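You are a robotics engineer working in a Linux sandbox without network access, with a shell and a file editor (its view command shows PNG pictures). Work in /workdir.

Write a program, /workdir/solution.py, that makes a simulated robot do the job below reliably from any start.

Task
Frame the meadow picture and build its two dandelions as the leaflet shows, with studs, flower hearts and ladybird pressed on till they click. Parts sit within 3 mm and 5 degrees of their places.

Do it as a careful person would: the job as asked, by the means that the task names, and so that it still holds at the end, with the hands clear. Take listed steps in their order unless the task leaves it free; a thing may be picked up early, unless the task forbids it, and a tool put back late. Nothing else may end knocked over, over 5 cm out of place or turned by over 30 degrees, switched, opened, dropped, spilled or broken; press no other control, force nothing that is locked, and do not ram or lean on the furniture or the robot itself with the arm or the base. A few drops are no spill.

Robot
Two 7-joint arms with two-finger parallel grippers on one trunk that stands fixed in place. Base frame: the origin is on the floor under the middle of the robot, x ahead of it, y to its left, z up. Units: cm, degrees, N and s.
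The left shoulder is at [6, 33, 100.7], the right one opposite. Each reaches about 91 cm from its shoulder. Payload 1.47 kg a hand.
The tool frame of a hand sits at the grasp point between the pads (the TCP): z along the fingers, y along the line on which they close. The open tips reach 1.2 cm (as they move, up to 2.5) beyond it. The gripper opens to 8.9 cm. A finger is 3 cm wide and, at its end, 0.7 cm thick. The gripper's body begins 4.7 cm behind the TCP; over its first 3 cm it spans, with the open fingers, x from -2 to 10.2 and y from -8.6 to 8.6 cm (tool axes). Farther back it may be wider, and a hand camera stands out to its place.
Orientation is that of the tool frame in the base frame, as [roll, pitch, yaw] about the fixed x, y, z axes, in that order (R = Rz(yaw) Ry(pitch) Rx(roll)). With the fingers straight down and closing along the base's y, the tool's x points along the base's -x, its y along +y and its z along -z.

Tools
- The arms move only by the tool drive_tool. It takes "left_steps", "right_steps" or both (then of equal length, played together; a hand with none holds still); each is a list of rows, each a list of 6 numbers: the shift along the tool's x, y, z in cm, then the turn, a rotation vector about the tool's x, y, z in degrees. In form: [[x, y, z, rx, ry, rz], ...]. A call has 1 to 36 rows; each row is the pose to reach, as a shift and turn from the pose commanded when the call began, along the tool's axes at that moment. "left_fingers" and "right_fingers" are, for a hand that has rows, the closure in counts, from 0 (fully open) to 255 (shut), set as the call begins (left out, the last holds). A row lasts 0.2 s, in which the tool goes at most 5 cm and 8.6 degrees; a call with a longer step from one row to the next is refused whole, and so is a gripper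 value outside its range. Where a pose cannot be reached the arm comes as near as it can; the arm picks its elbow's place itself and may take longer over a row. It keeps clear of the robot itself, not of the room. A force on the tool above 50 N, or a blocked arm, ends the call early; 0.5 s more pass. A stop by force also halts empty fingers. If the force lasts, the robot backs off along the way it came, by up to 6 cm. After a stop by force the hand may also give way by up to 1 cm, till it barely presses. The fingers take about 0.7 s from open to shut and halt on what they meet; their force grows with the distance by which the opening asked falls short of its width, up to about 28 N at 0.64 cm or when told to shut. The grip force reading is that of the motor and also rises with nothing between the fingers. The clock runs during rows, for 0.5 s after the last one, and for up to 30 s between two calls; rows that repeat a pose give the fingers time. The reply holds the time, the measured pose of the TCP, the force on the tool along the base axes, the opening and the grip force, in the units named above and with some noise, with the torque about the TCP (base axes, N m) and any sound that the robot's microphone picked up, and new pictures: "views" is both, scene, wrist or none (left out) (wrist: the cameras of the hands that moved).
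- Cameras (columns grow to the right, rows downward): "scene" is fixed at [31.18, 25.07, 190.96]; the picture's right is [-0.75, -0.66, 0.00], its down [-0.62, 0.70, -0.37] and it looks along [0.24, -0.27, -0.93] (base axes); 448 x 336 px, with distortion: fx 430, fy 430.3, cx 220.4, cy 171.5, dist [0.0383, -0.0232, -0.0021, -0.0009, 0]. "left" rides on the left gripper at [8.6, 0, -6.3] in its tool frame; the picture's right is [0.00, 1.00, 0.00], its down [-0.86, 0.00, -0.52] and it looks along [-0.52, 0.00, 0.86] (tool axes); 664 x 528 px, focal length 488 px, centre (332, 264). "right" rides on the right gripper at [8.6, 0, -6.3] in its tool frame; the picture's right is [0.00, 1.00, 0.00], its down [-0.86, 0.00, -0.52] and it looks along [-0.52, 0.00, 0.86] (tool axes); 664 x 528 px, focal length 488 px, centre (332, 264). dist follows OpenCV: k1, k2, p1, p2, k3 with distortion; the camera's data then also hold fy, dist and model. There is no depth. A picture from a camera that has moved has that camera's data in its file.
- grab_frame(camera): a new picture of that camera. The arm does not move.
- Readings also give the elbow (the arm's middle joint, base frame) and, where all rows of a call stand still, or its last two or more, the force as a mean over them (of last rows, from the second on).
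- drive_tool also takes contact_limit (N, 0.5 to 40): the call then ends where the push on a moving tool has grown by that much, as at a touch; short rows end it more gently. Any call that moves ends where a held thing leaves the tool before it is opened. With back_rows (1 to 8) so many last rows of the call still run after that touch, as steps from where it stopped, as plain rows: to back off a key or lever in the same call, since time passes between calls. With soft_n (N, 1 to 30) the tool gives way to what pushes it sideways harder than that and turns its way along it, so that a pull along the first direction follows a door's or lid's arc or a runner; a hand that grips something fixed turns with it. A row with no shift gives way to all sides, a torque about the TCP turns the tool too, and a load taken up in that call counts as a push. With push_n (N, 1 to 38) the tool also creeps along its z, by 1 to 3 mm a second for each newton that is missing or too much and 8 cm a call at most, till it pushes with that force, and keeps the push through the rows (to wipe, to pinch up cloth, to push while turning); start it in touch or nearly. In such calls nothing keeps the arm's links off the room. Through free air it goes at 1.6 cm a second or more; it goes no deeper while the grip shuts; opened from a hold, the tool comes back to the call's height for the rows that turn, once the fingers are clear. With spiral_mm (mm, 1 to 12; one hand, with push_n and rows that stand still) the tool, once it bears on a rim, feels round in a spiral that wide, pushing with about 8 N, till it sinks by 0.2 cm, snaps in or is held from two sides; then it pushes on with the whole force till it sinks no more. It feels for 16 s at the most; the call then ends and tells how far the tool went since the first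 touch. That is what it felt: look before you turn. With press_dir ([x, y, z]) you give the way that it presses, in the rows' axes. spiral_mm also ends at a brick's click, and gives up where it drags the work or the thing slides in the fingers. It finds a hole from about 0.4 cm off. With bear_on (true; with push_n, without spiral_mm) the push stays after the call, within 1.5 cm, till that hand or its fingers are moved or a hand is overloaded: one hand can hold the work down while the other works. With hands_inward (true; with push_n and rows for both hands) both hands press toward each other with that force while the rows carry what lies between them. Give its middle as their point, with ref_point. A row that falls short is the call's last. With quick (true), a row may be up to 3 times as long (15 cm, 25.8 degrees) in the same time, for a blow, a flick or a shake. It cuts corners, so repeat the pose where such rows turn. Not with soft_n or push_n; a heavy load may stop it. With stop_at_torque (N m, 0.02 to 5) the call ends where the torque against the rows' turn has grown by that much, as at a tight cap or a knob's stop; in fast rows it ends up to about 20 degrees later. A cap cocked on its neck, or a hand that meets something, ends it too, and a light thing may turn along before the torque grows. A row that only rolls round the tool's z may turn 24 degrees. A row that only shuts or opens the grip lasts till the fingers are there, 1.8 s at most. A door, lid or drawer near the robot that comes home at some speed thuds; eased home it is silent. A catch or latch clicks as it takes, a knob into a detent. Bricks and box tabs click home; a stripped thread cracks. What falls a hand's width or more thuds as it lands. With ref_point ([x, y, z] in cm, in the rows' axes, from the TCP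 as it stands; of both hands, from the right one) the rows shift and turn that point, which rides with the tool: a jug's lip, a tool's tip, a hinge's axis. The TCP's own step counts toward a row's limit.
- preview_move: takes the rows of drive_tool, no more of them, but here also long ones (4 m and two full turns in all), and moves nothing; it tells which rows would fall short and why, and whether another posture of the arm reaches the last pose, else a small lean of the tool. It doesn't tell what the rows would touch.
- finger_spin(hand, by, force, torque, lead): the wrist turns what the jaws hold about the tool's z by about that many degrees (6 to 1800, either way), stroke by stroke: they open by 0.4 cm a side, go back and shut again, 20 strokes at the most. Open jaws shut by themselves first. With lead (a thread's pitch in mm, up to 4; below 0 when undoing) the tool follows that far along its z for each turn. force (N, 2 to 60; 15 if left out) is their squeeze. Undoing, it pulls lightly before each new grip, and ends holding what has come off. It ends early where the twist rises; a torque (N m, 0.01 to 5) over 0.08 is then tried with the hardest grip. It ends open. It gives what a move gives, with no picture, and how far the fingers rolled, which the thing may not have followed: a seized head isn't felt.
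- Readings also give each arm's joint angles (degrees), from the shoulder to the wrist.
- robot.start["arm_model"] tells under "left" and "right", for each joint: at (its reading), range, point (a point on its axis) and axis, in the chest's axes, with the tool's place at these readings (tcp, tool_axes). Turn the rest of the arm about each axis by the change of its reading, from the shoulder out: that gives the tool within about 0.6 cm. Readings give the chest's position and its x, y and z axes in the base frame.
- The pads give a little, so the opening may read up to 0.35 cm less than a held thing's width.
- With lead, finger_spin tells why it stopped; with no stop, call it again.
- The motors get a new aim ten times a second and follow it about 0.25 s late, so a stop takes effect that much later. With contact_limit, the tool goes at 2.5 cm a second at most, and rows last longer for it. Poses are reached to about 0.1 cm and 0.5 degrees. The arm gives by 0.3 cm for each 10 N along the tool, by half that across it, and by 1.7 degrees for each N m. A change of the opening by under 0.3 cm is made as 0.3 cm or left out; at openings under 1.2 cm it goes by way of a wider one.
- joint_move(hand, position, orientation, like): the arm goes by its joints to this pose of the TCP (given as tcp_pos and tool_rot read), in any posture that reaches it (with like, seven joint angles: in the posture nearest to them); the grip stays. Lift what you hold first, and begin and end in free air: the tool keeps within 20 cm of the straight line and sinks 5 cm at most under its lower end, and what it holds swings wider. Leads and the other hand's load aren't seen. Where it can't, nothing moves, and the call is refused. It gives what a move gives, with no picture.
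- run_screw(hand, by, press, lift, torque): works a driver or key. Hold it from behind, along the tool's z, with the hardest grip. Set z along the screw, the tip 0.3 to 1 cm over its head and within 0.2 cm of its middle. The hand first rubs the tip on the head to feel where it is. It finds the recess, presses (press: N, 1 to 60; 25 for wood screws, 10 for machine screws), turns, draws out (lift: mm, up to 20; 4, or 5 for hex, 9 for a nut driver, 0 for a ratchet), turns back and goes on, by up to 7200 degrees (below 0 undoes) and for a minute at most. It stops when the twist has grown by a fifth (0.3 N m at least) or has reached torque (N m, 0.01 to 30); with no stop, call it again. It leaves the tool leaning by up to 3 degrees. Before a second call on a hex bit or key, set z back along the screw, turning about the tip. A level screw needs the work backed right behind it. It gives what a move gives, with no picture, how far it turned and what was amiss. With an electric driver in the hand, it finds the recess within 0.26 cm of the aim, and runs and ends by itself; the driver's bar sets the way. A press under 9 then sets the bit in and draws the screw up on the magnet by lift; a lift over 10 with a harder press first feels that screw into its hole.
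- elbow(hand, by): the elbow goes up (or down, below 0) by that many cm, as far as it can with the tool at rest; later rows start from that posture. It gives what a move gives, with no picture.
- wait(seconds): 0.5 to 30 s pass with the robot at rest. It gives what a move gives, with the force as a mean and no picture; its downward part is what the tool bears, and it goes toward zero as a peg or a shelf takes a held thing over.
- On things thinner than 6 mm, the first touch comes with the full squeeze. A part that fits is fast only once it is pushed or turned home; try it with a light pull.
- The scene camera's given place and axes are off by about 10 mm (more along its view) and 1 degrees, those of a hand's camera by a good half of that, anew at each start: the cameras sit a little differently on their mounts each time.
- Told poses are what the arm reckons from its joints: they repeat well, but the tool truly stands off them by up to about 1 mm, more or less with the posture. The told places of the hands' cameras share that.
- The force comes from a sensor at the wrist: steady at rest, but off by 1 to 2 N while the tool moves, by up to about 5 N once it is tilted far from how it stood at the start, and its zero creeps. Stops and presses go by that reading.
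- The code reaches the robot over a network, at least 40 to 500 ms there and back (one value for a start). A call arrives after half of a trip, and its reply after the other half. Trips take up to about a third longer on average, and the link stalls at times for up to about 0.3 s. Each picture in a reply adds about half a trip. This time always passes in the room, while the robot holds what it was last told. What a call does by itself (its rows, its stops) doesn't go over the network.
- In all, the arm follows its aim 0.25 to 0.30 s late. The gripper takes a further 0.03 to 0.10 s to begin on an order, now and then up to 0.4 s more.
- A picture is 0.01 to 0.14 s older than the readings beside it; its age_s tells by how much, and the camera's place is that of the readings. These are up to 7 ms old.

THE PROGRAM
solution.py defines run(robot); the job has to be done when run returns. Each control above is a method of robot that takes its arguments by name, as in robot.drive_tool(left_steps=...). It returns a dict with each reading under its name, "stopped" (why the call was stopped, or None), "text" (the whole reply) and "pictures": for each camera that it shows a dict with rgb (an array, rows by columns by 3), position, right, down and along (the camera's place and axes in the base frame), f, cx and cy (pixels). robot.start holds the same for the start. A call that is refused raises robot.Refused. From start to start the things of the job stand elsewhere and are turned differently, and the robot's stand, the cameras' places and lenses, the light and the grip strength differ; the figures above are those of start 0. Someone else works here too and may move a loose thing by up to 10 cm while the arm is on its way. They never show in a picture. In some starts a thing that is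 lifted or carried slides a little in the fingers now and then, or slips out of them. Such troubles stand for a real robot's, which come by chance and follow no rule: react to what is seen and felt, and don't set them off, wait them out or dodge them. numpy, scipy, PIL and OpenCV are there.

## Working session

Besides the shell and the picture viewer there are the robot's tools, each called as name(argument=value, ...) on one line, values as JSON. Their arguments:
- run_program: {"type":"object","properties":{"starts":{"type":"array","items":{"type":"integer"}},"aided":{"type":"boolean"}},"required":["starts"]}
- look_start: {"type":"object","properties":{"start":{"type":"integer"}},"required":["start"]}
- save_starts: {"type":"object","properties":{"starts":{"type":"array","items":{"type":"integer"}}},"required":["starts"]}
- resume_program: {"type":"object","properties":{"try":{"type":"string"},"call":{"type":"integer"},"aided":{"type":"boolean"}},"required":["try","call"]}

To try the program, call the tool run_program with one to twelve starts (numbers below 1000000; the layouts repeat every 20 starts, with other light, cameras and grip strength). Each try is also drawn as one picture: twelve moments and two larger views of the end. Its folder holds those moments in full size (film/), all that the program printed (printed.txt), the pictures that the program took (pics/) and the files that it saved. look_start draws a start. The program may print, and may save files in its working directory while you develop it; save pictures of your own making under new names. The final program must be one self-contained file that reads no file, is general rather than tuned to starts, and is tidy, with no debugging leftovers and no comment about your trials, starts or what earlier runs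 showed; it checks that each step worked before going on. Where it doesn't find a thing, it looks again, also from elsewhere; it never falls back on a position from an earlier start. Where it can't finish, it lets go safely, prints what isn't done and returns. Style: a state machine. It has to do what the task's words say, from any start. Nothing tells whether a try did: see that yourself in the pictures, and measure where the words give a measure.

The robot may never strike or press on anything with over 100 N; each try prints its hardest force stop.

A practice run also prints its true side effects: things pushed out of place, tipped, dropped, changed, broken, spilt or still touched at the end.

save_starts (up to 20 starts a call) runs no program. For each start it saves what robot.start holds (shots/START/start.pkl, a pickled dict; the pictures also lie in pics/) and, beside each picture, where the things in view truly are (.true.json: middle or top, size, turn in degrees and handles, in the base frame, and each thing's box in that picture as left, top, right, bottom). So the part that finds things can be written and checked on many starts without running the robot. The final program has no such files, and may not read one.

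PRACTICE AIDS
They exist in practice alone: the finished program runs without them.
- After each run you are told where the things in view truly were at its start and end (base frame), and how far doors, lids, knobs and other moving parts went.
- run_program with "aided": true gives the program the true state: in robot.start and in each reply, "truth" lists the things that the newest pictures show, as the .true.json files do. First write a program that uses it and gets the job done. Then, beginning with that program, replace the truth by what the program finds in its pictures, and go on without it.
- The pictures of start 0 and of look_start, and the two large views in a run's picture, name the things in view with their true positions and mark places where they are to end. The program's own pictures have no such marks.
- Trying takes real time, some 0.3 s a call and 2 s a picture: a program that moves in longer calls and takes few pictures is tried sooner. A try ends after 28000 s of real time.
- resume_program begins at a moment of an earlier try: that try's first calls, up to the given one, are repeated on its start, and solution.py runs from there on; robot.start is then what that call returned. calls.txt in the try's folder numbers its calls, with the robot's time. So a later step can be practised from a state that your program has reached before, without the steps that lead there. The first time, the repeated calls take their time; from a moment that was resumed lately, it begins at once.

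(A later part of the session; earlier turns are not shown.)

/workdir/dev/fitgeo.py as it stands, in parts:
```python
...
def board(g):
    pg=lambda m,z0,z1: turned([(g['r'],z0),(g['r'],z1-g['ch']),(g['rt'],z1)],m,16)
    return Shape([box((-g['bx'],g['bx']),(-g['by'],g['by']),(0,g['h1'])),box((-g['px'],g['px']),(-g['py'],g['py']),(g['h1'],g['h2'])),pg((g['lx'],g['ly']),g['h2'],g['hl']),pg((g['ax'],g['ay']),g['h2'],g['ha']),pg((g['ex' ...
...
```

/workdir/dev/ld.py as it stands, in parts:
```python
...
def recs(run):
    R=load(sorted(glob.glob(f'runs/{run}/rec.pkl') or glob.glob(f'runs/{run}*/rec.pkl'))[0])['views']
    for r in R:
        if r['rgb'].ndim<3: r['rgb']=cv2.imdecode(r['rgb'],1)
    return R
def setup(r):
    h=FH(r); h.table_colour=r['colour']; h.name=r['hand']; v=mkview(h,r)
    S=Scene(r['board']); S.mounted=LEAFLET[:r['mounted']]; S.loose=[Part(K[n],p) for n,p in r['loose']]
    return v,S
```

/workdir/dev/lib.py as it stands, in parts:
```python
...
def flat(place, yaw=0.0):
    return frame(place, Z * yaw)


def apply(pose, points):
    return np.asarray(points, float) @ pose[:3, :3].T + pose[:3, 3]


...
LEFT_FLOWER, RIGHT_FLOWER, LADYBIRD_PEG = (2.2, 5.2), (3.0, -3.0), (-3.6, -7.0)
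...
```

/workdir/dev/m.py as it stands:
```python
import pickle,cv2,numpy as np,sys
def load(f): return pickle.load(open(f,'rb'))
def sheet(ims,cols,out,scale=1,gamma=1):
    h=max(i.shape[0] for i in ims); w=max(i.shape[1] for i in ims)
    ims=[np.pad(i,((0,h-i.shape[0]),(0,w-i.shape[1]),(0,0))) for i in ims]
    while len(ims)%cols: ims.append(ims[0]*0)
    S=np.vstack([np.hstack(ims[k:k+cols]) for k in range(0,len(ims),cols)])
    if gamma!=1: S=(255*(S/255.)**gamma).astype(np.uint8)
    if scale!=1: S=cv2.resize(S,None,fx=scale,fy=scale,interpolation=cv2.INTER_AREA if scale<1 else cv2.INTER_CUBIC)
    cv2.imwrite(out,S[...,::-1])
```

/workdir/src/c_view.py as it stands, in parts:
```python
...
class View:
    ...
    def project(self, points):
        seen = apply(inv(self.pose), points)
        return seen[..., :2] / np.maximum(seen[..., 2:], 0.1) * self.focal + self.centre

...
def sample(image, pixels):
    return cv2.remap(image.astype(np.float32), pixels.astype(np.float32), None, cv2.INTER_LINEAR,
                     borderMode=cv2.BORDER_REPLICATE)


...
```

run_program(starts=[20,21,22,23,24,25,26,27])

```text
start 20: the program ran to its end; ended at 1322 s after 574 calls; force stops 0; side effects: none; picture: runs/038_start20/film.png
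truly, at the start (base frame, cm): long frame rail middle [46.1, 1.5, 74.9], turned -90.0 degrees; short frame rail middle [78.2, -31.9, 74.9], turned 98.0 degrees; long frame rail middle [52.2, -1.7, 74.9], turned -95.0 degrees; short frame rail middle [59.9, -36.0, 74.9], turned 91.0 degrees; calyx middle [58.3, 29.6, 74.4], turned -48.0 degrees; wide petal ring middle [52.0, 21.1, 74.4], turned -24.0 degrees; small petal ring middle [69.1, 24.2, 74.4], turned 82.0 degrees; calyx middle [76.1, 34.0, 74.4], turned 49.0 degrees; wide petal ring middle [61.0, 20.1, 74.4], turned -55.0 degrees; small petal ring middle [81.2, 26.6, 74.4], turned -8.0 degrees; corner stud middle [65.0, -24.3, 74.7], turned -154.0 degrees; corner stud middle [45.5, -31.3, 74.7], turned -47.0 degrees; corner stud middle [45.7, -22.6, 74.7], turned -114.0 degrees; corner stud middle [67.2, -33.1, 74.7], turned 20.0 degrees; flower heart middle [66.8, 39.1, 74.7], turned -75.0 degrees; flower heart middle [45.6, 20.0, 74.7], turned 61.0 degrees
truly, at the end (base frame, cm): long frame rail middle [75.2, 1.4, 76.1], turned 90.0 degrees; short frame rail middle [66.5, 13.1, 76.1], turned 0.0 degrees; long frame rail middle [57.9, 1.5, 76.1], turned -90.0 degrees; short frame rail middle [66.5, -10.3, 76.1], turned -180.0 degrees; calyx middle [68.7, 6.6, 76.1], turned -92.0 degrees; wide petal ring middle [68.7, 6.6, 77.0], turned -39.0 degrees; small petal ring middle [68.6, 6.6, 77.9], turned 51.0 degrees; calyx middle [69.5, -1.7, 76.1], turned 18.0 degrees; wide petal ring middle [69.5, -1.6, 77.0], turned -85.0 degrees; small petal ring middle [69.5, -1.6, 77.9], turned -46.0 degrees; corner stud middle [75.2, -10.3, 77.7], turned -138.0 degrees; corner stud middle [57.8, 13.1, 77.7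], turned -3.0 degrees; corner stud middle [57.8, -10.3, 77.7], turned -98.0 degrees; corner stud middle [75.2, 13.1, 77.7], turned 65.0 degrees; flower heart middle [68.7, 6.6, 79.2], turned -75.0 degrees; flower heart middle [69.5, -1.6, 79.2], turned -105.0 degrees
PICK: the long rail is not where it was [call 119 pic 32]
    LOST [46.03, 36.97, 74.01] long rail [call 132 pic 35]
    FOUND [45.78, 28.84, 75.77] 4.1 True long rail [call 149 pic 40]
    # 215 joint_move stopped (right hand): the held thing left the tool; the commanded pose is now the measured one [] [call 215 pic 53]
ALIGN: stopped (right hand): the held thing left the tool; the commanded pose is now the measured one [call 215 pic 53]
    LOST [56.65, -14.61, 81.02] short rail [call 217 pic 53]
    FOUND [56.41, -15.57, 74.96] 0.0 False short rail [call 234 pic 58]
The picture is finished. [call 574 pic 129]
END calls 574 pics 129 t 1321.2 real 797 MB 471 [call 574 pic 129]

start 21: the program ran to its end; ended at 1061 s after 484 calls; force stops 0; side effects: none; picture: runs/038_start21/film.png
truly, at the start (base frame, cm): long frame rail middle [40.8, -1.0, 74.9], turned 99.0 degrees; short frame rail middle [53.5, -21.8, 74.9], turned -13.0 degrees; long frame rail middle [47.6, -0.3, 74.9], turned -88.0 degrees; short frame rail middle [55.3, -28.7, 74.9], turned 180.0 degrees; calyx middle [83.1, 28.0, 74.4], turned 8.0 degrees; wide petal ring middle [66.2, 33.2, 74.4], turned -83.0 degrees; small petal ring middle [63.7, 14.5, 74.4], turned -111.0 degrees; calyx middle [50.2, 32.0, 74.4], turned 101.0 degrees; wide petal ring middle [51.4, 19.3, 74.4], turned 22.0 degrees; small petal ring middle [75.0, 25.3, 74.4], turned 77.0 degrees; corner stud middle [41.7, -35.7,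 74.7], turned 145.0 degrees; corner stud middle [44.4, -40.3, 74.7], turned 161.0 degrees; corner stud middle [75.3, -29.3, 74.7], turned -58.0 degrees; corner stud middle [50.2, -34.0, 74.7], turned 100.0 degrees; flower heart middle [38.2, 18.8, 74.7], turned -172.0 degrees; flower heart middle [59.2, 29.6, 74.7], turned -115.0 degrees
truly, at the end (base frame, cm): long frame rail middle [70.3, -3.4, 76.1], turned -90.0 degrees; short frame rail middle [61.6, -15.2, 76.1], turned 0.0 degrees; long frame rail middle [53.0, -3.5, 76.1], turned -90.0 degrees; short frame rail middle [61.7, 8.2, 76.1], turned 180.0 degrees; calyx middle [64.6, -6.5, 76.1], turned -20.0 degrees; wide petal ring middle [63.8, 1.8, 77.0], turned -113.0 degrees; small petal ring middle [63.8, 1.8, 77.9], turned -126.0 degrees; calyx middle [63.9, 1.7, 76.1], turned 56.0 degrees; wide petal ring middle [64.6, -6.4, 77.0], turned 8.0 degrees; small petal ring middle [64.6, -6.5, 77.9], turned 47.0 degrees; corner stud middle [53.0, 8.3, 77.7], turned -169.0 degrees; corner stud middle [70.4, 8.2, 77.7], turned -154.0 degrees; corner stud middle [70.3, -15.2, 77.7], turned -44.0 degrees; corner stud middle [52.9, -15.1, 77.7], turned 125.0 degrees; flower heart middle [63.8, 1.7, 79.2], turned -142.0 degrees; flower heart middle [64.6, -6.5, 79.2], turned -144.0 degrees
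    spiral [0.01, 0.04] [0.08, -0.02, -0.02] short rail [call 133 pic 38]
    spiral [0.65, -0.09] [-0.01, 0.03, -0.0] short rail [call 155 pic 44]
PICK: the fingers hold 0.80 cm, not a stud [call 167 pic 46]
    spiral [0.25] [0.07, -0.04, 0.25] stud [call 210 pic 57]
The picture is finished. [call 484 pic 113]
END calls 484 pics 113 t 1060.6 real 675 MB 303 [call 484 pic 113]

start 22: the program ran to its end; ended at 994 s after 517 calls; force stops 0; side effects: none; picture: runs/038_start22/film.png
truly, at the start (base frame, cm): long frame rail middle [55.6, -4.8, 74.9], turned 90.0 degrees; short frame rail middle [76.2, -22.0, 74.9], turned 7.0 degrees; long frame rail middle [61.5, -2.9, 74.9], turned 92.0 degrees; short frame rail middle [77.2, -27.8, 74.9], turned 0.0 degrees; calyx middle [84.1, 15.5, 74.4], turned -89.0 degrees; wide petal ring middle [60.9, 26.4, 74.4], turned 77.0 degrees; small petal ring middle [61.4, 17.8, 74.4], turned 43.0 degrees; calyx middle [70.5, 32.9, 74.4], turned 150.0 degrees; wide petal ring middle [80.4, 28.4, 74.4], turned 163.0 degrees; small petal ring middle [74.7, 18.5, 74.4], turned 108.0 degrees; corner stud middle [63.1, -31.5, 74.7], turned 44.0 degrees; corner stud middle [76.6, -35.9, 74.7], turned 65.0 degrees; corner stud middle [64.0, -43.1, 74.7], turned 13.0 degrees; corner stud middle [60.3, -20.5, 74.7], turned 154.0 degrees; flower heart middle [54.3, 13.9, 74.7], turned -139.0 degrees; flower heart middle [69.7, 15.6, 74.7], turned -7.0 degrees
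truly, at the end (base frame, cm): long frame rail middle [85.3, -3.5, 76.1], turned -90.0 degrees; short frame rail middle [76.5, -15.1, 76.1], turned 0.0 degrees; long frame rail middle [67.9, -3.4, 76.1], turned 90.0 degrees; short frame rail middle [76.6, 8.2, 76.1], turned 0.0 degrees; calyx middle [79.6, -6.4, 76.1], turned -105.0 degrees; wide petal ring middle [78.8, 1.7, 77.0], turned 62.0 degrees; small petal ring middle [78.8, 1.7, 77.9], turned 28.0 degrees; calyx middle [78.8, 1.7, 76.1], turned 105.0 degrees; wide petal ring middle [79.6, -6.4, 77.0], turned 137.0 degrees; small petal ring middle [79.6, -6.4, 77.9], turned 104.0 degrees; corner stud middle [85.2, -15.2, 77.7], turned 57.0 degrees; corner stud middle [67.9, 8.3, 77.7], turned 110.0 degrees; corner stud middle [85.3, 8.2, 77.7], turned 59.0 degrees; corner stud middle [67.8, -15.1, 77.7], turned 169.0 degrees; flower heart middle [78.8, 1.7, 79.2], turned -65.0 degrees; flower heart middle [79.6, -6.5, 79.2], turned 38.0 degrees
    # 367 drive_tool stopped in row 4 (left hand): the held thing left the tool; the commanded pose is now the measured one [] [call 367 pic 86]
ALIGN: stopped in row 4 (left hand): the held thing left the tool; the commanded pose is now the measured one [call 367 pic 86]
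    LOST [80.4, 28.46, 80.54] white wide ring [call 369 pic 86]
    FOUND [80.59, 28.41, 74.46] 0.0 False white wide ring [call 382 pic 91]
The picture is finished. [call 517 pic 121]
END calls 517 pics 121 t 994.3 real 670 MB 352 [call 517 pic 121]

start 23: the program ran to its end; ended at 981 s after 480 calls; force stops 0; side effects: none; picture: runs/038_start23/film.png
truly, at the start (base frame, cm): long frame rail middle [46.6, -1.7, 74.9], turned -90.0 degrees; short frame rail middle [68.6, -21.7, 74.9], turned 12.0 degrees; long frame rail middle [52.4, 2.3, 74.9], turned -88.0 degrees; short frame rail middle [78.6, -34.0, 74.9], turned -30.0 degrees; calyx middle [61.8, 15.1, 74.4], turned 0.0 degrees; wide petal ring middle [43.8, 28.7, 74.4], turned -132.0 degrees; small petal ring middle [53.6, 19.0, 74.4], turned 174.0 degrees; calyx middle [70.6, 15.0, 74.4], turned 101.0 degrees; wide petal ring middle [54.8, 36.3, 74.4], turned 127.0 degrees; small petal ring middle [60.1, 22.2, 74.4], turned -179.0 degrees; corner stud middle [45.8, -27.4, 74.7], turned 10.0 degrees; corner stud middle [59.5, -33.6, 74.7], turned -22.0 degrees; corner stud middle [54.8, -27.3, 74.7], turned -132.0 degrees; corner stud middle [44.2, -19.0, 74.7], turned 140.0 degrees; flower heart middle [41.8, 18.0, 74.7], turned -179.0 degrees; flower heart middle [47.6, 21.7, 74.7], turned -32.0 degrees
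truly, at the end (base frame, cm): long frame rail middle [75.5, -3.7, 76.1], turned 90.0 degrees; short frame rail middle [66.7, -15.3, 76.1], turned 0.0 degrees; long frame rail middle [58.2, -3.5, 76.1], turned -90.0 degrees; short frame rail middle [66.9, 8.1, 76.1], turned 0.0 degrees; calyx middle [69.0, 1.6, 76.1], turned -15.0 degrees; wide petal ring middle [69.0, 1.6, 77.0], turned -162.0 degrees; small petal ring middle [69.0, 1.6, 77.9], turned 159.0 degrees; calyx middle [69.8, -6.6, 76.1], turned 101.0 degrees; wide petal ring middle [69.8, -6.6, 77.0], turned 82.0 degrees; small petal ring middle [69.8, -6.6, 77.9], turned 150.0 degrees; corner stud middle [58.2, 8.2, 77.7], turned 38.0 degrees; corner stud middle [75.6, 8.1, 77.7], turned 9.0 degrees; corner stud middle [75.4, -15.3, 77.7], turned -117.0 degrees; corner stud middle [58.0, -15.2, 77.7], turned 139.0 degrees; flower heart middle [69.1, 1.6, 79.2], turned 165.0 degrees; flower heart middle [69.8, -6.6, 79.2], turned -107.0 degrees
    spiral [0.98, -0.26] [-0.3, -0.42, 0.05] short rail [call 136 pic 38]
No way was found to take the ladybird. [call 438 pic 104]
The picture is finished. [call 480 pic 113]
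END calls 480 pics 113 t 980.8 real 639 MB 306 [call 480 pic 113]

start 24: the program ran to its end; ended at 1195 s after 653 calls; force stops 0; side effects: none; picture: runs/038_start24/film.png
truly, at the start (base frame, cm): long frame rail middle [56.1, 1.5, 74.9], turned -90.0 degrees; short frame rail middle [72.4, -31.0, 74.9], turned -13.0 degrees; long frame rail middle [63.3, -0.6, 74.9], turned -91.0 degrees; short frame rail middle [71.3, -19.8, 74.9], turned -13.0 degrees; calyx middle [88.4, 30.5, 74.4], turned 43.0 degrees; wide petal ring middle [72.8, 25.7, 74.4], turned -90.0 degrees; small petal ring middle [58.0, 41.1, 74.4], turned 41.0 degrees; calyx middle [81.7, 20.4, 74.4], turned 21.0 degrees; wide petal ring middle [77.1, 39.2, 74.4], turned -34.0 degrees; small petal ring middle [64.4, 35.5, 74.4], turned -176.0 degrees; corner stud middle [52.0, -7.5, 74.7], turned 2.0 degrees; corner stud middle [56.5, -30.1, 74.7], turned 0.0 degrees; corner stud middle [54.8, -18.4, 74.7], turned 3.0 degrees; corner stud middle [58.6, -24.4, 74.7], turned 92.0 degrees; flower heart middle [68.5, 42.6, 74.7], turned -117.0 degrees; flower heart middle [66.7, 18.1, 74.7], turned 39.0 degrees
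truly, at the end (base frame, cm): long frame rail middle [85.3, 1.5, 76.1], turned -90.0 degrees; short frame rail middle [76.6, 13.2, 76.1], turned 0.0 degrees; long frame rail middle [68.0, 1.6, 76.1], turned 90.0 degrees; short frame rail middle [76.6, -10.1, 76.1], turned 0.0 degrees; calyx middle [79.6, -1.5, 76.1], turned 52.0 degrees; wide petal ring middle [78.8, 6.7, 77.0], turned -105.0 degrees; small petal ring middle [78.7, 6.7, 77.9], turned 11.0 degrees; calyx middle [78.8, 6.7, 76.1], turned 6.0 degrees; wide petal ring middle [79.6, -1.5, 77.0], turned -64.0 degrees; small petal ring middle [79.5, -1.5, 77.9], turned 155.0 degrees; corner stud middle [67.9, 13.2, 77.7], turned 18.0 degrees; corner stud middle [85.3, 13.2, 77.7], turned 65.0 degrees; corner stud middle [67.8, -10.2, 77.7], turned 17.0 degrees; corner stud middle [85.2, -10.2, 77.7], turned 105.0 degrees; flower heart middle [78.8, 6.7, 79.2], turned -147.0 degrees; flower heart middle [79.6, -1.5, 79.2], turned 113.0 degrees
SLIDE: the board is not where it was [call 139 pic 36]
REFIND_BOARD | call 141 pic 36 t 289  [call 141 pic 36]
    # 297 joint_move stopped (right hand): the held thing left the tool; the commanded pose is now the measured one [] [call 297 pic 69]
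RELAY: stopped (right hand): the held thing left the tool; the commanded pose is now the measured one [call 297 pic 69]
    LOST [54.52, -18.46, 80.86] stud [call 299 pic 69]
    FOUND [52.9, -12.52, 74.86] 133.76 True stud [call 311 pic 74]
    LOST [56.02, -19.01, 74.0] stud [call 322 pic 74]
    FOUND [56.0, -19.03, 74.81] 132.86 True stud [call 334 pic 79]
    LOST [62.04, -18.97, 74.0] stud [call 349 pic 79]
    FOUND [61.54, -19.81, 74.7] 0.0 False stud [call 365 pic 84]
PICK: the ladybird does not lie between the fingers as it should [call 611 pic 136]
The picture is finished. [call 653 pic 144]
END calls 653 pics 144 t 1194.6 real 804 MB 471 [call 653 pic 144]

start 25: the program ran to its end; ended at 999 s after 520 calls; force stops 0; side effects: none; picture: runs/038_start25/film.png
truly, at the start (base frame, cm): long frame rail middle [47.0, 6.9, 74.9], turned -90.0 degrees; short frame rail middle [67.2, -17.0, 74.9], turned 0.0 degrees; long frame rail middle [53.0, -5.5, 74.9], turned -92.0 degrees; short frame rail middle [63.7, -30.9, 74.9], turned -92.0 degrees; calyx middle [53.4, 20.7, 74.4], turned -103.0 degrees; wide petal ring middle [70.9, 28.7, 74.4], turned 83.0 degrees; small petal ring middle [45.7, 29.1, 74.4], turned 41.0 degrees; calyx middle [83.9, 30.9, 74.4], turned -90.0 degrees; wide petal ring middle [67.8, 20.1, 74.4], turned -103.0 degrees; small petal ring middle [58.2, 34.4, 74.4], turned -83.0 degrees; corner stud middle [54.0, -35.8, 74.7], turned 173.0 degrees; corner stud middle [43.1, -36.6, 74.7], turned 17.0 degrees; corner stud middle [55.2, -23.2, 74.7], turned -180.0 degrees; corner stud middle [47.8, -15.4, 74.7], turned -39.0 degrees; flower heart middle [63.8, 32.8, 74.7], turned 75.0 degrees; flower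 heart middle [59.5, 26.9, 74.7], turned -138.0 degrees
truly, at the end (base frame, cm): long frame rail middle [75.1, 1.4, 76.1], turned 90.0 degrees; short frame rail middle [66.5, -10.3, 76.1], turned 0.0 degrees; long frame rail middle [57.8, 1.4, 76.1], turned -90.0 degrees; short frame rail middle [66.4, 13.1, 76.1], turned 0.0 degrees; calyx middle [68.6, 6.5, 76.1], turned -132.0 degrees; wide petal ring middle [68.6, 6.5, 77.0], turned 53.0 degrees; small petal ring middle [68.6, 6.5, 77.9], turned 12.0 degrees; calyx middle [69.4, -1.7, 76.1], turned -120.0 degrees; wide petal ring middle [69.4, -1.7, 77.0], turned -133.0 degrees; small petal ring middle [69.4, -1.7, 77.9], turned -128.0 degrees; corner stud middle [75.1, 13.1, 77.7], turned -145.0 degrees; corner stud middle [57.7, 13.0, 77.7], turned 79.0 degrees; corner stud middle [75.1, -10.3, 77.7], turned -166.0 degrees; corner stud middle [57.7, -10.4, 77.7], turned -40.0 degrees; flower heart middle [68.6, 6.6, 79.2], turned 45.0 degrees; flower heart middle [69.4, -1.6, 79.2], turned -138.0 degrees
PICK: the fingers met something at the short rail [call 164 pic 42]
    spiral [0.54, -0.05] [-0.28, -0.01, 0.02] short rail [call 190 pic 48]
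PICK: the yellow heart does not lie between the fingers as it should [call 434 pic 100]
The picture is finished. [call 520 pic 118]
END calls 520 pics 118 t 998.4 real 680 MB 304 [call 520 pic 118]

start 26: the program ran to its end; ended at 965 s after 507 calls; force stops 0; side effects: none; picture: runs/038_start26/film.png
truly, at the start (base frame, cm): long frame rail middle [39.7, 2.7, 74.9], turned -96.0 degrees; short frame rail middle [62.1, -23.3, 74.9], turned 0.0 degrees; long frame rail middle [46.7, -0.4, 74.9], turned -85.0 degrees; short frame rail middle [71.7, -38.7, 74.9], turned 137.0 degrees; calyx middle [78.1, 24.8, 74.4], turned -153.0 degrees; wide petal ring middle [52.7, 30.4, 74.4], turned -174.0 degrees; small petal ring middle [58.1, 14.5, 74.4], turned -176.0 degrees; calyx middle [64.2, 28.5, 74.4], turned 31.0 degrees; wide petal ring middle [68.1, 17.1, 74.4], turned -73.0 degrees; small petal ring middle [39.0, 33.9, 74.4], turned 18.0 degrees; corner stud middle [46.2, -19.7, 74.7], turned -148.0 degrees; corner stud middle [39.7, -20.5, 74.7], turned 27.0 degrees; corner stud middle [51.1, -29.7, 74.7], turned -76.0 degrees; corner stud middle [40.0, -43.3, 74.7], turned 25.0 degrees; flower heart middle [54.6, 20.8, 74.7], turned 62.0 degrees; flower heart middle [37.9, 25.0, 74.7], turned -155.0 degrees
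truly, at the end (base frame, cm): long frame rail middle [70.2, -3.7, 76.1], turned 90.0 degrees; short frame rail middle [61.5, -15.4, 76.1], turned -180.0 degrees; long frame rail middle [52.8, -3.7, 76.1], turned -90.0 degrees; short frame rail middle [61.4, 8.0, 76.1], turned -180.0 degrees; calyx middle [64.5, -6.8, 76.1], turned 116.0 degrees; wide petal ring middle [63.7, 1.4, 77.0], turned 156.0 degrees; small petal ring middle [63.6, 1.4, 77.9], turned 168.0 degrees; calyx middle [63.7, 1.4, 76.1], turned 2.0 degrees; wide petal ring middle [64.5, -6.8, 77.0], turned -104.0 degrees; small petal ring middle [64.5, -6.8, 77.9], turned -27.0 degrees; corner stud middle [52.8, -15.4, 77.7], turned -147.0 degrees; corner stud middle [52.7, 8.0, 77.7], turned 43.0 degrees; corner stud middle [70.2, -15.4, 77.7], turned -16.0 degrees; corner stud middle [70.1, 8.0, 77.7], turned 46.0 degrees; flower heart middle [63.7, 1.5, 79.2], turned 45.0 degrees; flower heart middle [64.5, -6.7, 79.2], turned -143.0 degrees
    # 120 drive_tool stopped in row 4 (right hand): the held thing left the tool; the commanded pose is now the measured one [] [call 120 pic 33]
ALIGN: stopped in row 4 (right hand): the held thing left the tool; the commanded pose is now the measured one [call 120 pic 33]
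    LOST [62.15, -23.38, 80.89] short rail [call 122 pic 33]
    FOUND [63.76, -19.61, 74.87] 179.66 True short rail [call 136 pic 38]
HAND_OVER | call 142 pic 38 t 325  [call 142 pic 38]
PICK: the stud is not where it was [call 275 pic 65]
The picture is finished. [call 507 pic 113]
END calls 507 pics 113 t 964.5 real 648 MB 427 [call 507 pic 113]

start 27: the program ran to its end; ended at 804 s after 457 calls; force stops 0; side effects: none; picture: runs/038_start27/film.png
truly, at the start (base frame, cm): long frame rail middle [41.5, 3.6, 74.9], turned 89.0 degrees; short frame rail middle [55.4, -25.3, 74.9], turned 162.0 degrees; long frame rail middle [47.4, -3.3, 74.9], turned -84.0 degrees; short frame rail middle [38.0, -23.9, 74.9], turned 86.0 degrees; calyx middle [66.0, 17.4, 74.4], turned -140.0 degrees; wide petal ring middle [61.6, 28.2, 74.4], turned -141.0 degrees; small petal ring middle [39.8, 21.6, 74.4], turned 122.0 degrees; calyx middle [50.2, 29.6, 74.4], turned -73.0 degrees; wide petal ring middle [54.7, 17.9, 74.4], turned -127.0 degrees; small petal ring middle [76.4, 25.4, 74.4], turned -174.0 degrees; corner stud middle [49.7, -38.3, 74.7], turned -105.0 degrees; corner stud middle [42.7, -25.5, 74.7], turned 23.0 degrees; corner stud middle [40.1, -38.6, 74.7], turned -27.0 degrees; corner stud middle [54.2, -35.3, 74.7], turned -96.0 degrees; flower heart middle [43.2, 27.6, 74.7], turned -138.0 degrees; flower heart middle [47.6, 21.4, 74.7], turned -147.0 degrees
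truly, at the end (base frame, cm): long frame rail middle [70.3, -3.7, 76.1], turned -90.0 degrees; short frame rail middle [61.6, -15.3, 76.1], turned -180.0 degrees; long frame rail middle [53.0, -3.6, 76.1], turned -90.0 degrees; short frame rail middle [61.5, 8.0, 76.1], turned -180.0 degrees; calyx middle [63.8, 1.5, 76.1], turned -153.0 degrees; wide petal ring middle [63.8, 1.5, 77.0], turned -170.0 degrees; small petal ring middle [63.8, 1.5, 77.9], turned 108.0 degrees; calyx middle [64.6, -6.7, 76.1], turned -103.0 degrees; wide petal ring middle [64.6, -6.7, 77.0], turned -156.0 degrees; small petal ring middle [64.6, -6.7, 77.9], turned 156.0 degrees; corner stud middle [52.8, 8.0, 77.7], turned -60.0 degrees; corner stud middle [52.9, -15.4, 77.7], turned 40.0 degrees; corner stud middle [70.2, 8.1, 77.7], turned 18.0 degrees; corner stud middle [70.3, -15.3, 77.7], turned -82.0 degrees; flower heart middle [63.8, 1.6, 79.2], turned 148.0 degrees; flower heart middle [64.6, -6.6, 79.2], turned -133.0 degrees
The picture is finished. [call 457 pic 105]
END calls 457 pics 105 t 804.2 real 560 MB 300 [call 457 pic 105]
```

View /workdir/runs/038_start24/film.png

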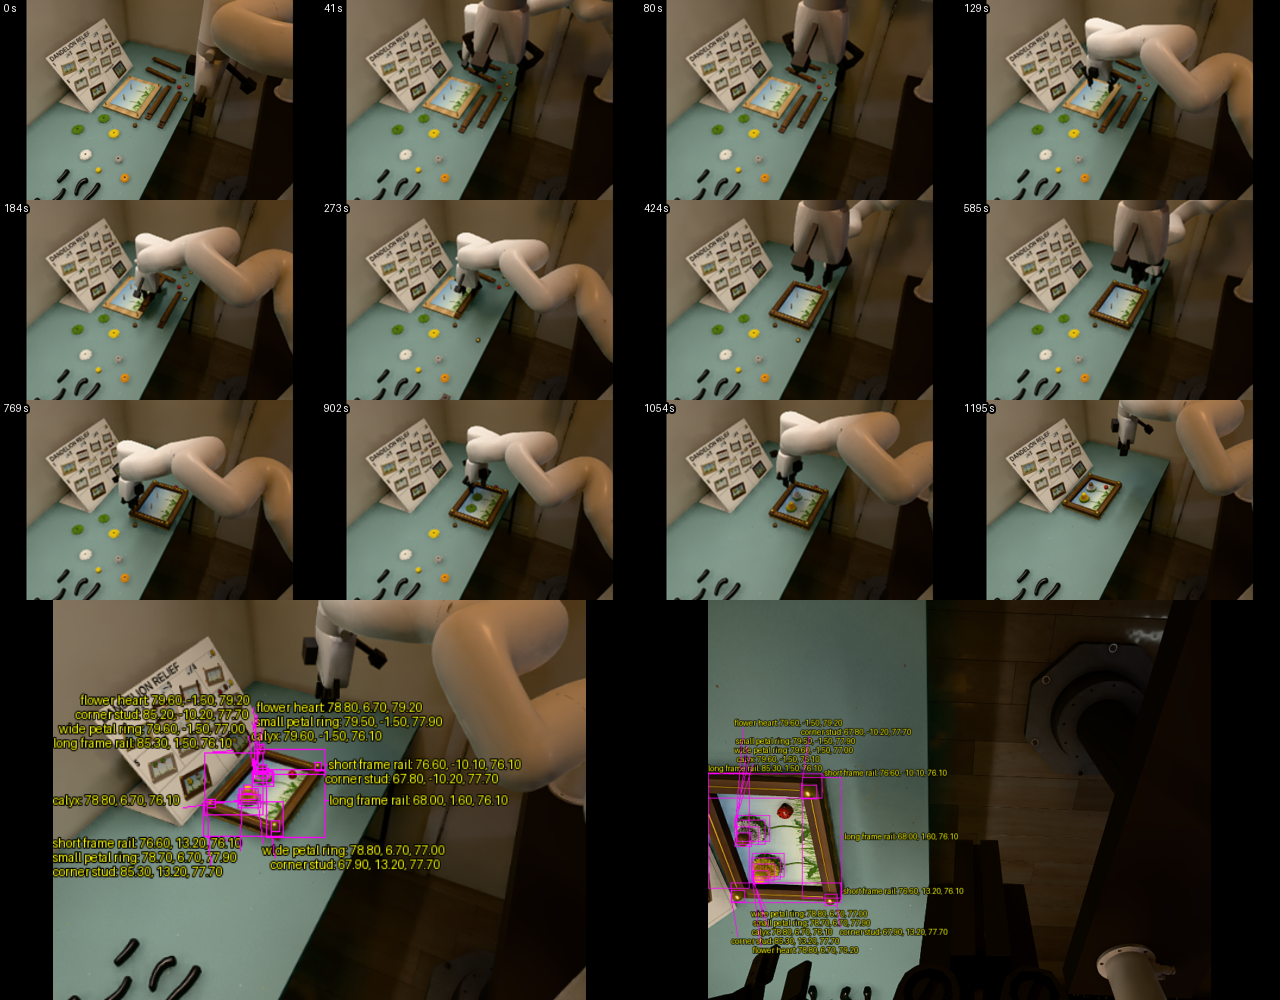

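```bash
cd /workdir; ls runs/038_start24 | grep -v dbg | grep -v ck_; ls runs/038_start24/film runs/038_start24/pics | head -40; ls runs/038_start24/pics | tail -4; cat dev/ld.py
```

```text
calls.txt
film
film.png
log.txt
pics
printed.txt
rec.pkl
solution.py
start.pkl
runs/038_start24/film:
00_0s.png
01_41s.png
02_80s.png
03_129s.png
04_184s.png
05_273s.png
06_424s.png
07_585s.png
08_769s.png
09_902s.png
10_1054s.png
11_1195s.png

runs/038_start24/pics:
000_left.json
000_left.png
000_right.json
000_right.png
000_scene.json
000_scene.png
004_right.json
004_right.png
007_right.json
007_right.png
009_right.json
009_right.png
012_right.json
012_right.png
014_right.json
014_right.png
017_right.json
017_right.png
025_right.json
025_right.png
030_right.json
030_right.png
034_right.json
034_right.png
039_right.json
707_left.json
707_left.png
710_left.json
710_left.png
import sys; sys.path.insert(0,'/workdir/dev'); import os; os.chdir("/workdir")
from lib import *; import pickle,time,glob,json
from m import sheet,load
np.set_printoptions(suppress=True,linewidth=200)
class FH:
    def __init__(s,r): s.mount=r['mount']; s.camera_error=r['err'].copy(); s.doubt=0; s.width=8.9
def mkview(h,d):
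    h.width=d['width']; T=d['told']; h.pose=T@inv(h.mount)
    return View(h,dict(rgb=d['rgb'],f=d['f'],cx=332,cy=264,position=at(T),right=T[:3,0],down=T[:3,1],along=T[:3,2]))
def loadrec(path):
    rec=load(path); out={}
    for n in ('right','left'):
        h=FH(rec[n]); h.name=n; out[n]=(h,[mkview(h,d) for d in rec[n]['views']],rec[n]['board'])
    return out
def draw(v,items,scale=1,gamma=0.8,cover=[]):
    im=(255*(v.rgb/255.)**gamma).astype(np.uint8)
    if scale!=1: im=cv2.resize(im,None,fx=scale,fy=scale,interpolation=cv2.INTER_CUBIC)
    for shape,pose in items:
        p,n=v.contour(shape,pose,cover,900)
        for u in (v.project(p)+.5)*scale-.5: cv2.circle(im,tuple(np.rint(u*16).astype(int)),8,(255,0,255),-1,cv2.LINE_AA,4)
    return im

def scatter(rows,out='v/s1.png'):
    im=np.full((900,1800,3),230,np.uint8)
    f=[lambda a,b,l:(int(100+(a+.2)*380),int(150-b*280)),lambda a,b,l:(int(1000+(a+.2)*380),int(350-l*330))]
    for k in (0,1):
        for a in np.arange(-.25,1.9,.25): p=f[k](a,0,0); cv2.line(im,(p[0],0),(p[0],900),(190,190,190)); cv2.putText(im,'%.2f'%a,(p[0],890),0,.4,(0,0,0))
        for y in np.arange(-2.5,1.1,.25): p=f[k](-.4,y,y); cv2.line(im,(k*900,p[1]),(k*900+900,p[1]),(190,190,190)); cv2.putText(im,'%.2f'%y,(k*900,p[1]),0,.4,(0,0,0))
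        for n,a,b,l,c in rows:
            p=f[k](a,b,l); cv2.circle(im,p,7,tuple(int(x) for x in c),-1); cv2.putText(im,n,(p[0]-4,p[1]+4),0,.4,(0,0,0) if sum(c)>250 else (255,255,255))
    cv2.imwrite(out,im[...,::-1])

K={k.name:k for k in KINDS}
def recs(run):
    R=load(sorted(glob.glob(f'runs/{run}/rec.pkl') or glob.glob(f'runs/{run}*/rec.pkl'))[0])['views']
    for r in R:
        if r['rgb'].ndim<3: r['rgb']=cv2.imdecode(r['rgb'],1)
    return R
def setup(r):
    h=FH(r); h.table_colour=r['colour']; h.name=r['hand']; v=mkview(h,r)
    S=Scene(r['board']); S.mounted=LEAFLET[:r['mounted']]; S.loose=[Part(K[n],p) for n,p in r['loose']]
    return v,S
```

```bash
cd /workdir; export OMP_NUM_THREADS=1 OPENBLAS_NUM_THREADS=1; cat > dev/end.py <<'E'
# end pictures of runs: rectified last picture and the last close picture of the ladybird (x up, -y right)
from ld import *
def rect(v,pose,z,half,n):
    ys=np.linspace(half[1],-half[1],int(n*half[1]/half[0])); xs=np.linspace(half[0],-half[0],n)
    P=np.stack([*np.meshgrid(xs,ys,indexing='ij'),np.full((n,len(ys)),z)],-1)
    return (255*(sample(v.rgb,v.project(apply(pose,P)))/255.)**.7).astype(np.uint8)
tiles=[]
for run in sorted(sum((glob.glob('runs/'+a) for a in sys.argv[1:]),[])):
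    run=run[5:]; R=recs(run); v,S=setup(R[-1]); a=rect(v,S.board,3,(11.5,14.5),240)
    r=[r for r in R if r['state']=='check'][-1]; v,S=setup(r); b=rect(v,S.board@flat((*LADYBIRD_PEG,0)),3.1,(2,2),240)
    t=np.hstack([a,b]).copy(); cv2.putText(t,run,(4,14),0,.5,(255,0,255),2); tiles.append(t)
while len(tiles)%2: tiles.append(0*tiles[0])
cv2.imwrite('v/s1.png',np.vstack([np.hstack(tiles[i:i+2]) for i in range(0,len(tiles),2)])[...,::-1])
E
python3 dev/end.py '038_*'
```

```text
(no output)
```

View /workdir/v/s1.png

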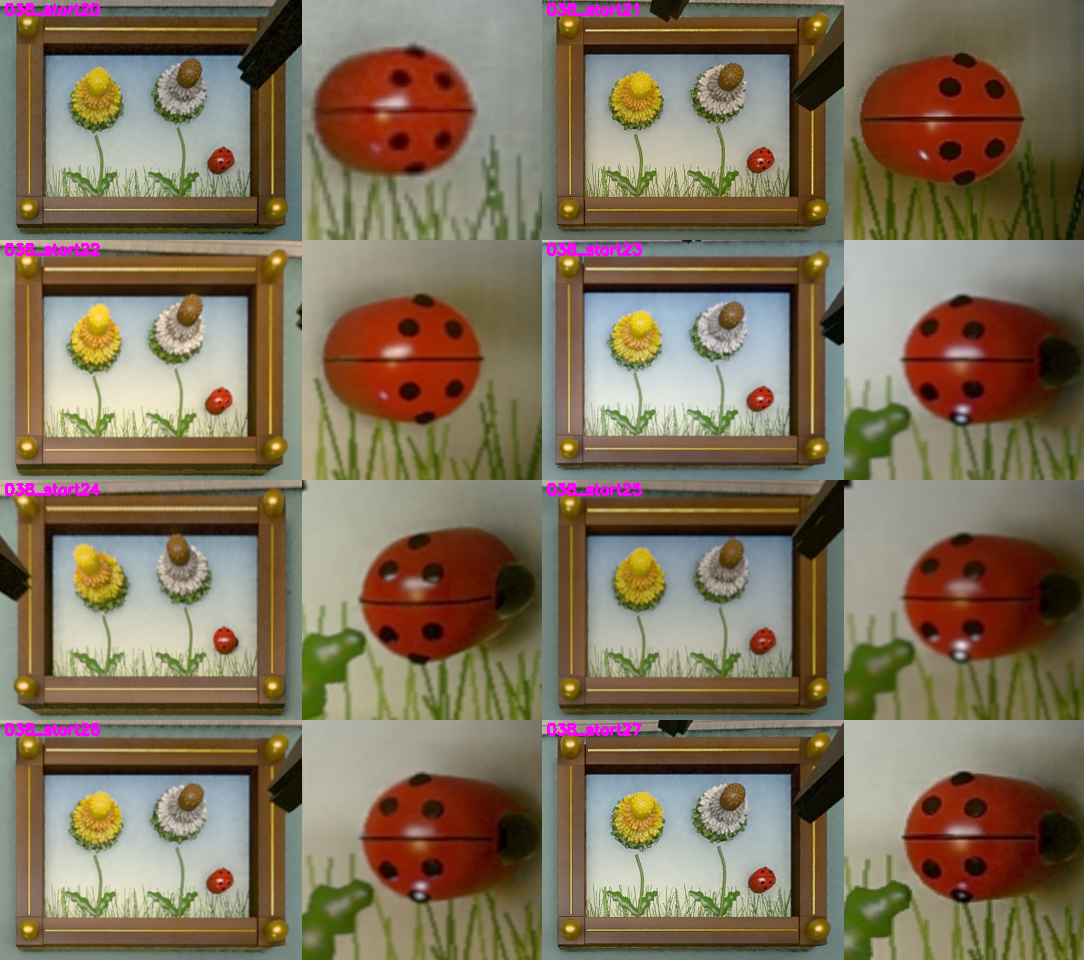

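```bash
cd /workdir; for s in 21 23 25; do echo == $s; grep -n -A14 "PICK short" runs/038_start$s/log.txt | cut -c1-220; done
```

```text
== 21
34:PICK short rail [ 53.6 -21.7] right wind 155 lean 0 cost 1.5 spot None | call 113 pic 33 t 284 real 234
35-    width 2.6
36-    grip 0.92 [-0.05, 0.01, -0.02] [-0.06, -0.0, -0.18]
37-    grip 0.94 [-0.02, 0.0, 0.01] [-0.1, 0.1, 0.03]
38-    board 0.8 [-0.05, -0.03, 0.0] 0.05 bare 0.88 [0.02, -0.0, 0.0] -0.01
39-    pegs 0.98 [0.0, -0.0, 0.0]
40-    touch [0.05, -0.03, 0.86]
41-    grip 0.9 [-0.05, 0.0, 0.08] [0.19, -0.81, 0.06]
42-    insert [0.92, 0.67] 1.75 False
43-    # 132 drive_tool None [('the right tool went since the first touch', [0.03, 0.03, -0.05])]
44-    grip 0.92 [0.03, 0.01, -0.13] [-0.12, 0.71, 0.1]
45-    spiral [0.01, 0.04] [0.08, -0.02, -0.02]
46-    board 0.99 [0.02, -0.03, -0.02] 0.2 bare 1.0 [-0.01, 0.0, 0.0] 0.04
47-    check short rail (right side) 0.91 0.04 0.83
48:PICK short rail [ 55.4 -28.7] right wind 175 lean 0 cost 4.7 spot None | call 137 pic 39 t 346 real 275
49-    width 2.6
50-    grip 0.98 [-0.04, 0.04, -0.05] [0.37, -0.07, 0.17]
51-    grip 0.9 [-0.06, 0.0, -0.02] [-0.06, -0.12, -0.02]
52-    board 0.9 [-0.04, -0.04, 0.01] 0.07 bare 1.0 [-0.01, 0.0, 0.0] -0.08
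53-    pegs 1.0 [-0.0, -0.0, 0.0]
54-    touch [0.05, 0.01, 0.84]
55-    grip 0.98 [0.01, -0.0, 0.04] [0.19, -0.06, 0.03]
56-    insert [0.81, 0.8] 1.75 False
57-    # 154 drive_tool None [('the right tool went since the first touch', [-0.03, 0.03, -0.03])]
58-    grip 0.84 [-0.12, 0.04, -0.34] [0.29, -2.59, 0.11]
59-    spiral [0.65, -0.09] [-0.01, 0.03, -0.0]
60-    board 0.89 [0.04, 0.04, -0.1] 0.26 bare 0.98 [-0.0, -0.01, 0.0] -0.09
61-    check short rail (left side) 0.96 0.04 0.82
62-PICK stud [ 50.3 -33.9] right wind 181 lean 0 cost 2.6 spot None | call 159 pic 45 t 403 real 310
== 23
34:PICK short rail [ 68.7 -21.8] right wind 182 lean 0 cost 1.6 spot None | call 120 pic 33 t 283 real 228
35-    width 2.6
36-    grip 0.88 [-0.15, 0.03, 0.03] [0.2, -1.56, 0.31]
37-    grip 0.92 [-0.06, -0.02, -0.05] [-0.05, -0.42, -0.31]
38-    board 0.76 [0.12, 0.02, 0.1] 0.1 bare 0.86 [-0.01, 0.0, 0.0] 0.02
39-    pegs 0.94 [-0.06, 0.02, 0.0]
40-    touch [-0.04, 0.01, 0.79]
41-    grip 0.79 [-0.1, -0.0, -0.09] [0.15, -1.62, 0.08]
42-    insert [1.1, 0.64] 1.75 False
43-    # 135 drive_tool stopped in row 2 (right hand): it sank and bears again, or is held from two sides; the commanded pose is now the measured one [('the right tool went since the first touch', [-0.29, -0.43, -0.72])]
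44-    grip 0.83 [0.01, 0.01, -0.15] [0.19, -0.7, -0.01]
45-    spiral [0.98, -0.26] [-0.3, -0.42, 0.05]
46-    board 0.82 [0.02, -0.53, -0.01] -1.51 bare 0.86 [0.02, -0.0, 0.0] 0.02
47-    check short rail (right side) 0.71 0.01 0.85
48:PICK short rail [ 78.5 -34.1] right wind 330 lean 0 cost 5.7 spot None | call 140 pic 39 t 326 real 257
49-    width 2.6
50-    grip 0.95 [-0.02, -0.01, 0.05] [0.3, 0.68, -0.01]
51-    grip 0.93 [-0.01, 0.0, 0.0] [0.13, -0.62, -0.14]
52-    board 0.82 [-0.12, 0.13, 0.0] -0.05 bare 0.98 [0.08, -0.02, 0.0] 0.17
53-    pegs 0.96 [0.01, 0.0, 0.0]
54-    touch [0.03, -0.0, -0.0]
55-    grip 0.86 [-0.1, -0.01, -0.21] [-0.1, -1.34, -0.06]
56-    insert [0.39, 0.0] 1.75 False
57-    board 0.89 [0.03, -0.06, -0.06] -0.03 bare 0.94 [0.03, -0.02, 0.0] 0.04
58-    check short rail (left side) 0.95 0.08 0.66
59-PICK stud [ 44.3 -19. ] right wind 175 lean 0 cost 1.5 spot None | call 161 pic 44 t 367 real 280
60-    width 1.87
61-    grip 0.87 [-0.04, -0.01, -0.07] [0.0, -0.71, 0.0]
62-    grip 0.99 [-0.01, 0.01, -0.01] [0.0, -0.4, -0.0]
== 25
39:PICK short rail [ 67.  -16.9] right wind 166 lean 0 cost 1.7 spot None | call 135 pic 36 t 303 real 265
40-    width 2.59
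41-    grip 0.83 [-0.04, -0.01, -0.07] [-0.11, -0.07, 0.1]
42-    grip 0.83 [0.01, 0.01, 0.07] [-0.01, 0.52, 0.09]
43-    board 0.74 [0.02, 0.02, 0.04] 0.2 bare 0.85 [0.02, -0.02, 0.0] -0.09
44-    pegs 0.98 [-0.0, 0.0, 0.0]
45-    touch [0.01, 0.01, -0.07]
46-    grip 0.91 [-0.08, -0.05, -0.2] [-0.23, -1.82, -0.43]
47-    insert [0.36, -0.11] 1.75 False
48-    board 0.97 [-0.01, 0.03, 0.04] 0.04 bare 0.94 [0.0, 0.0, 0.0] -0.04
49-    check short rail (right side) 0.82 0.03 0.77
50:PICK short rail [ 63.6 -30.9] right wind 264 lean 0 cost 5.7 spot None | call 158 pic 41 t 343 real 289
51-PICK: the fingers met something at the short rail
52-RECOVER | call 164 pic 42 t 355 
53-FIND_MOVED | call 166 pic 42 t 358 
54:PICK short rail [ 62.  -38.6] right wind 276 lean 0 cost 7.6 spot None | call 170 pic 43 t 364 real 303
55-    width 2.59
56-    grip 0.94 [0.01, -0.01, 0.05] [0.01, 0.31, 0.07]
57-    grip 0.93 [-0.01, -0.02, -0.06] [0.09, -0.88, -0.18]
58-    board 0.94 [-0.02, -0.0, -0.04] 0.02 bare 0.99 [0.08, -0.04, 0.0] -0.07
59-    pegs 1.0 [0.01, -0.0, 0.0]
60-    touch [-0.0, -0.04, 0.86]
61-    grip 0.92 [-0.01, -0.01, -0.02] [-0.01, -0.02, -0.1]
62-    insert [0.89, 0.86] 1.75 False
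63-    # 189 drive_tool stopped in row 2 (right hand): it sank and bears again, or is held from two sides; the commanded pose is now the measured one [('the right tool went since the first touch', [-0.29, 0.02, -0.83])]
64-    grip 0.87 [-0.1, -0.04, -0.17] [-0.21, -1.06, -0.28]
65-    spiral [0.54, -0.05] [-0.28, -0.01, 0.02]
66-    board 0.99 [-0.1, 0.01, -0.07] 0.48 bare 0.99 [0.02, -0.01, 0.0] 0.06
67-    check short rail (left side) 0.75 0.05 0.86
68-PICK stud [ 47.7 -15.4] right wind 187 lean 0 cost 1.1 spot None | call 194 pic 49 t 409 real 326
```

```bash
cd /workdir; echo; grep -n -B6 -A14 "No way" runs/038_start23/log.txt | cut -c1-200; grep -n -B6 -A12 "does not lie" runs/038_start24/log.txt runs/038_start25/log.txt | cut -c18-200;  grep -n -B6 -A12 "not where" runs/038_start24/log.txt | cut -c1-200; grep -n -B4 -A8 "not a stud" runs/038_start21/log.txt | cut -c1-200
```

```text
197-    touch [0.04, -0.1, 0.28]
198-    grip 0.92 [0.01, -0.01, 0.02] [-0.0, 0.0, -0.0]
199-    insert [0.3] 0.85 False
200-    board 0.83 [-0.0, -0.0, -0.05] 0.01 bare 0.82 [0.02, -0.0, 0.0] -0.03
201-    check brown heart (right flower) 0.69 0.07 0.06
202-    press 20.0 True [0.07, -0.01, 0.14]
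203:No way was found to take the ladybird.
204-FIND_MOVED | call 438 pic 104 t 898 
205-PICK ladybird [ 50.1 -27.1] right wind 172 lean 0 cost 2.0 spot None | call 446 pic 105 t 912 real 586
206-    width 2.21
207-    grip 0.91 [-0.02, -0.0, -0.04] [0.0, 0.26, 0.0]
208-    grip 1.0 [-0.01, 0.0, -0.01] [0.0, 0.19, 0.0]
209-    board 0.8 [-0.23, -0.08, 0.07] 0.12 bare 0.96 [0.02, -0.0, 0.0] -0.02
210-    pegs 1.0 [0.0, -0.02, 0.0]
211-    touch [0.03, 0.04, 0.12]
212-    grip 0.97 [0.01, -0.01, 0.0] [-0.0, 0.2, -0.0]
213-    insert [0.12] 0.85 False
214-    board 0.69 [-0.04, 0.02, 0.04] 0.06 bare 1.0 [0.07, -0.0, 0.0] -0.27
215-    check ladybird (meadow) 0.95 0.06 0.48
216-    press 20.0 True [0.07, -0.0, -0.04]
217-RESTORE | call 466 pic 110 t 952 
log.txt-246-    board 0.78 [-0.0, 0.05, -0.05] -0.05 bare 1.0 [-0.06, -0.04, 0.0] -0.12
log.txt-247-    check brown heart (right flower) 0.64 0.05 0.49
log.txt-248-    press 20.0 True [0.07, -0.03, 0.11]
log.txt-249-PICK ladybird [ 59.5 -14.1] right wind 253 lean 0 cost 2.2 spot None | call 598 pic 134 t 1101 real 739
log.txt-250-    width 2.12
log.txt-251-    grip 0.48 [0.34, -0.05, 0.46] [-0.02, 0.09, -0.0]
log.txt:252:PICK: the ladybird does not lie between the fingers as it should
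log.txt-253-RECOVER | call 611 pic 136 t 1121 
log.txt-254-PICK ladybird [ 59.5 -14.1] right wind 72 lean 0 cost 2.1 spot None | call 613 pic 136 t 1124 real 748
log.txt-255-    width 2.12
log.txt-256-    grip 0.76 [-0.03, -0.03, -0.05] [-0.08, 0.3, 0.0]
log.txt-257-    grip 0.94 [0.01, 0.02, 0.01] [-0.06, 0.21, -0.0]
log.txt-258-    board 0.71 [-0.03, -0.0, 0.08] 0.35 bare 0.97 [0.01, -0.02, 0.0] 0.05
log.txt-259-    pegs 1.0 [0.0, -0.02, 0.0]
log.txt-260-    touch [0.02, 0.01, 0.09]
log.txt-261-    grip 0.91 [0.01, 0.0, 0.0] [-0.08, 0.29, -0.0]
log.txt-262-    insert [0.08] 0.85 False
log.txt-263-    board 0.72 [-0.01, 0.04, 0.03] -0.28 bare 0.99 [-0.0, -0.05, 0.0] 0.1
log.txt-264-    check ladybird (meadow) 0.95 0.12 0.21

log.txt-183-    insert [-0.04] 1.75 False
log.txt-184-    board 0.92 [-0.02, 0.0, 0.06] 0.09 bare 0.97 [-0.01, 0.0, 0.0] -0.0
log.txt-185-    check grey small ring (right flower) 1.0 0.08 0.03
log.txt-186-PICK yellow heart [63.7 32.8] left wind 180 lean 0 cost 4.0 spot None | call 425 pic 98 t 827 real 556
log.txt-187-    width 1.92
log.txt-188-    grip 0.5 [-0.02, 0.01, -0.03] [-0.0, -0.16, -0.0]
log.txt:189:PICK: the yellow heart does not lie between the fingers as it should
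log.txt-190-RECOVER | call 434 pic 100 t 843 
log.txt-191-PICK yellow heart [63.7 32.8] left wind 150 lean 0 cost 4.0 spot None | call 436 pic 100 t 846 real 566
log.txt-192-    width 1.92
log.txt-193-    grip 0.79 [0.01, 0.01, 0.0] [0.0, -0.68, -0.0]
log.txt-194-    grip 0.84 [-0.0, 0.01, -0.01] [0.0, -0.17, -0.0]
log.txt-195-    board 0.87 [-0.0, -0.06, 0.05] -0.08 bare 0.98 [0.01, 0.02, 0.0] 0.02
log.txt-196-    pegs 1.0 [0.01, 0.04, 0.0]
log.txt-197-    touch [0.01, -0.05, 0.1]
log.txt-198-    grip 0.78 [0.01, -0.0, 0.0] [-0.0, -0.38, 0.0]
log.txt-199-    insert [0.1] 0.85 False
log.txt-200-    board 0.83 [0.0, 0.02, 0.05] -0.01 bare 1.0 [0.0, 0.01, 0.0] -0.02
log.txt-201-    check yellow heart (left flower) 0.7 0.13 0.3
25-    grip 0.99 [0.02, 0.01, 0.09] [-0.0, 0.36, -0.15]
26-RELAY | call 116 pic 33 t 242 
27-    grip 0.99 [0.01, 0.0, 0.02] [0.0, 0.22, 0.04]
28-SLIDE | call 126 pic 34 t 261 [-15.0, 0.0, 0.0]
29-    board 0.81 [0.04, -0.04, -0.04] -0.05 bare 0.74 [-0.01, -0.0, 0.0] 0.01
30-    width 2.6
31:SLIDE: the board is not where it was
32-RECOVER | call 139 pic 36 t 287 
33-REFIND_BOARD | call 141 pic 36 t 289 
34-    board 0.91 [0.0, -0.01, 0.01] 0.03 bare 0.91 [-0.0, 0.01, 0.0] 0.04
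35-PICK long rail [54. 59.] left wind 237 lean 0 cost 7.9 spot None | call 145 pic 37 t 295 real 252
36-    width 2.6
37-    grip 0.79 [-0.0, 0.01, 0.16] [0.09, 0.93, 0.0]
38-    grip 0.87 [-0.0, 0.0, -0.14] [0.04, -1.07, -0.02]
39-    board 0.93 [-0.0, 0.01, -0.02] -0.05 bare 0.93 [0.0, 0.0, 0.0] 0.02
40-    pegs 1.0 [-0.0, -0.01, 0.0]
41-    touch [0.02, -0.0, -0.01]
42-    grip 0.82 [-0.01, 0.02, 0.18] [0.09, 1.08, 0.11]
43-    insert [-0.39, 0.03] 2.65 False
60-    board 0.89 [0.04, 0.04, -0.1] 0.26 bare 0.98 [-0.0, -0.01, 0.0] -0.09
61-    check short rail (left side) 0.96 0.04 0.82
62-PICK stud [ 50.3 -33.9] right wind 181 lean 0 cost 2.6 spot None | call 159 pic 45 t 403 real 310
63-    width 0.8
64:PICK: the fingers hold 0.80 cm, not a stud
65-RECOVER | call 167 pic 46 t 419 
66-FIND_MOVED | call 169 pic 46 t 422 
67-PICK stud [ 48.6 -28.9] right wind 145 lean 0 cost 2.0 spot None | call 172 pic 47 t 428 real 322
68-    width 1.88
69-    grip 1.0 [-0.03, 0.02, -0.04] [0.0, -0.07, 0.0]
70-    grip 0.97 [-0.0, 0.01, -0.01] [0.0, -0.21, 0.0]
71-    board 0.9 [-0.0, 0.03, -0.01] 0.21 bare 1.0 [-0.01, 0.01, 0.0] -0.16
72-    pegs 1.0 [-0.0, -0.0, 0.0]
```

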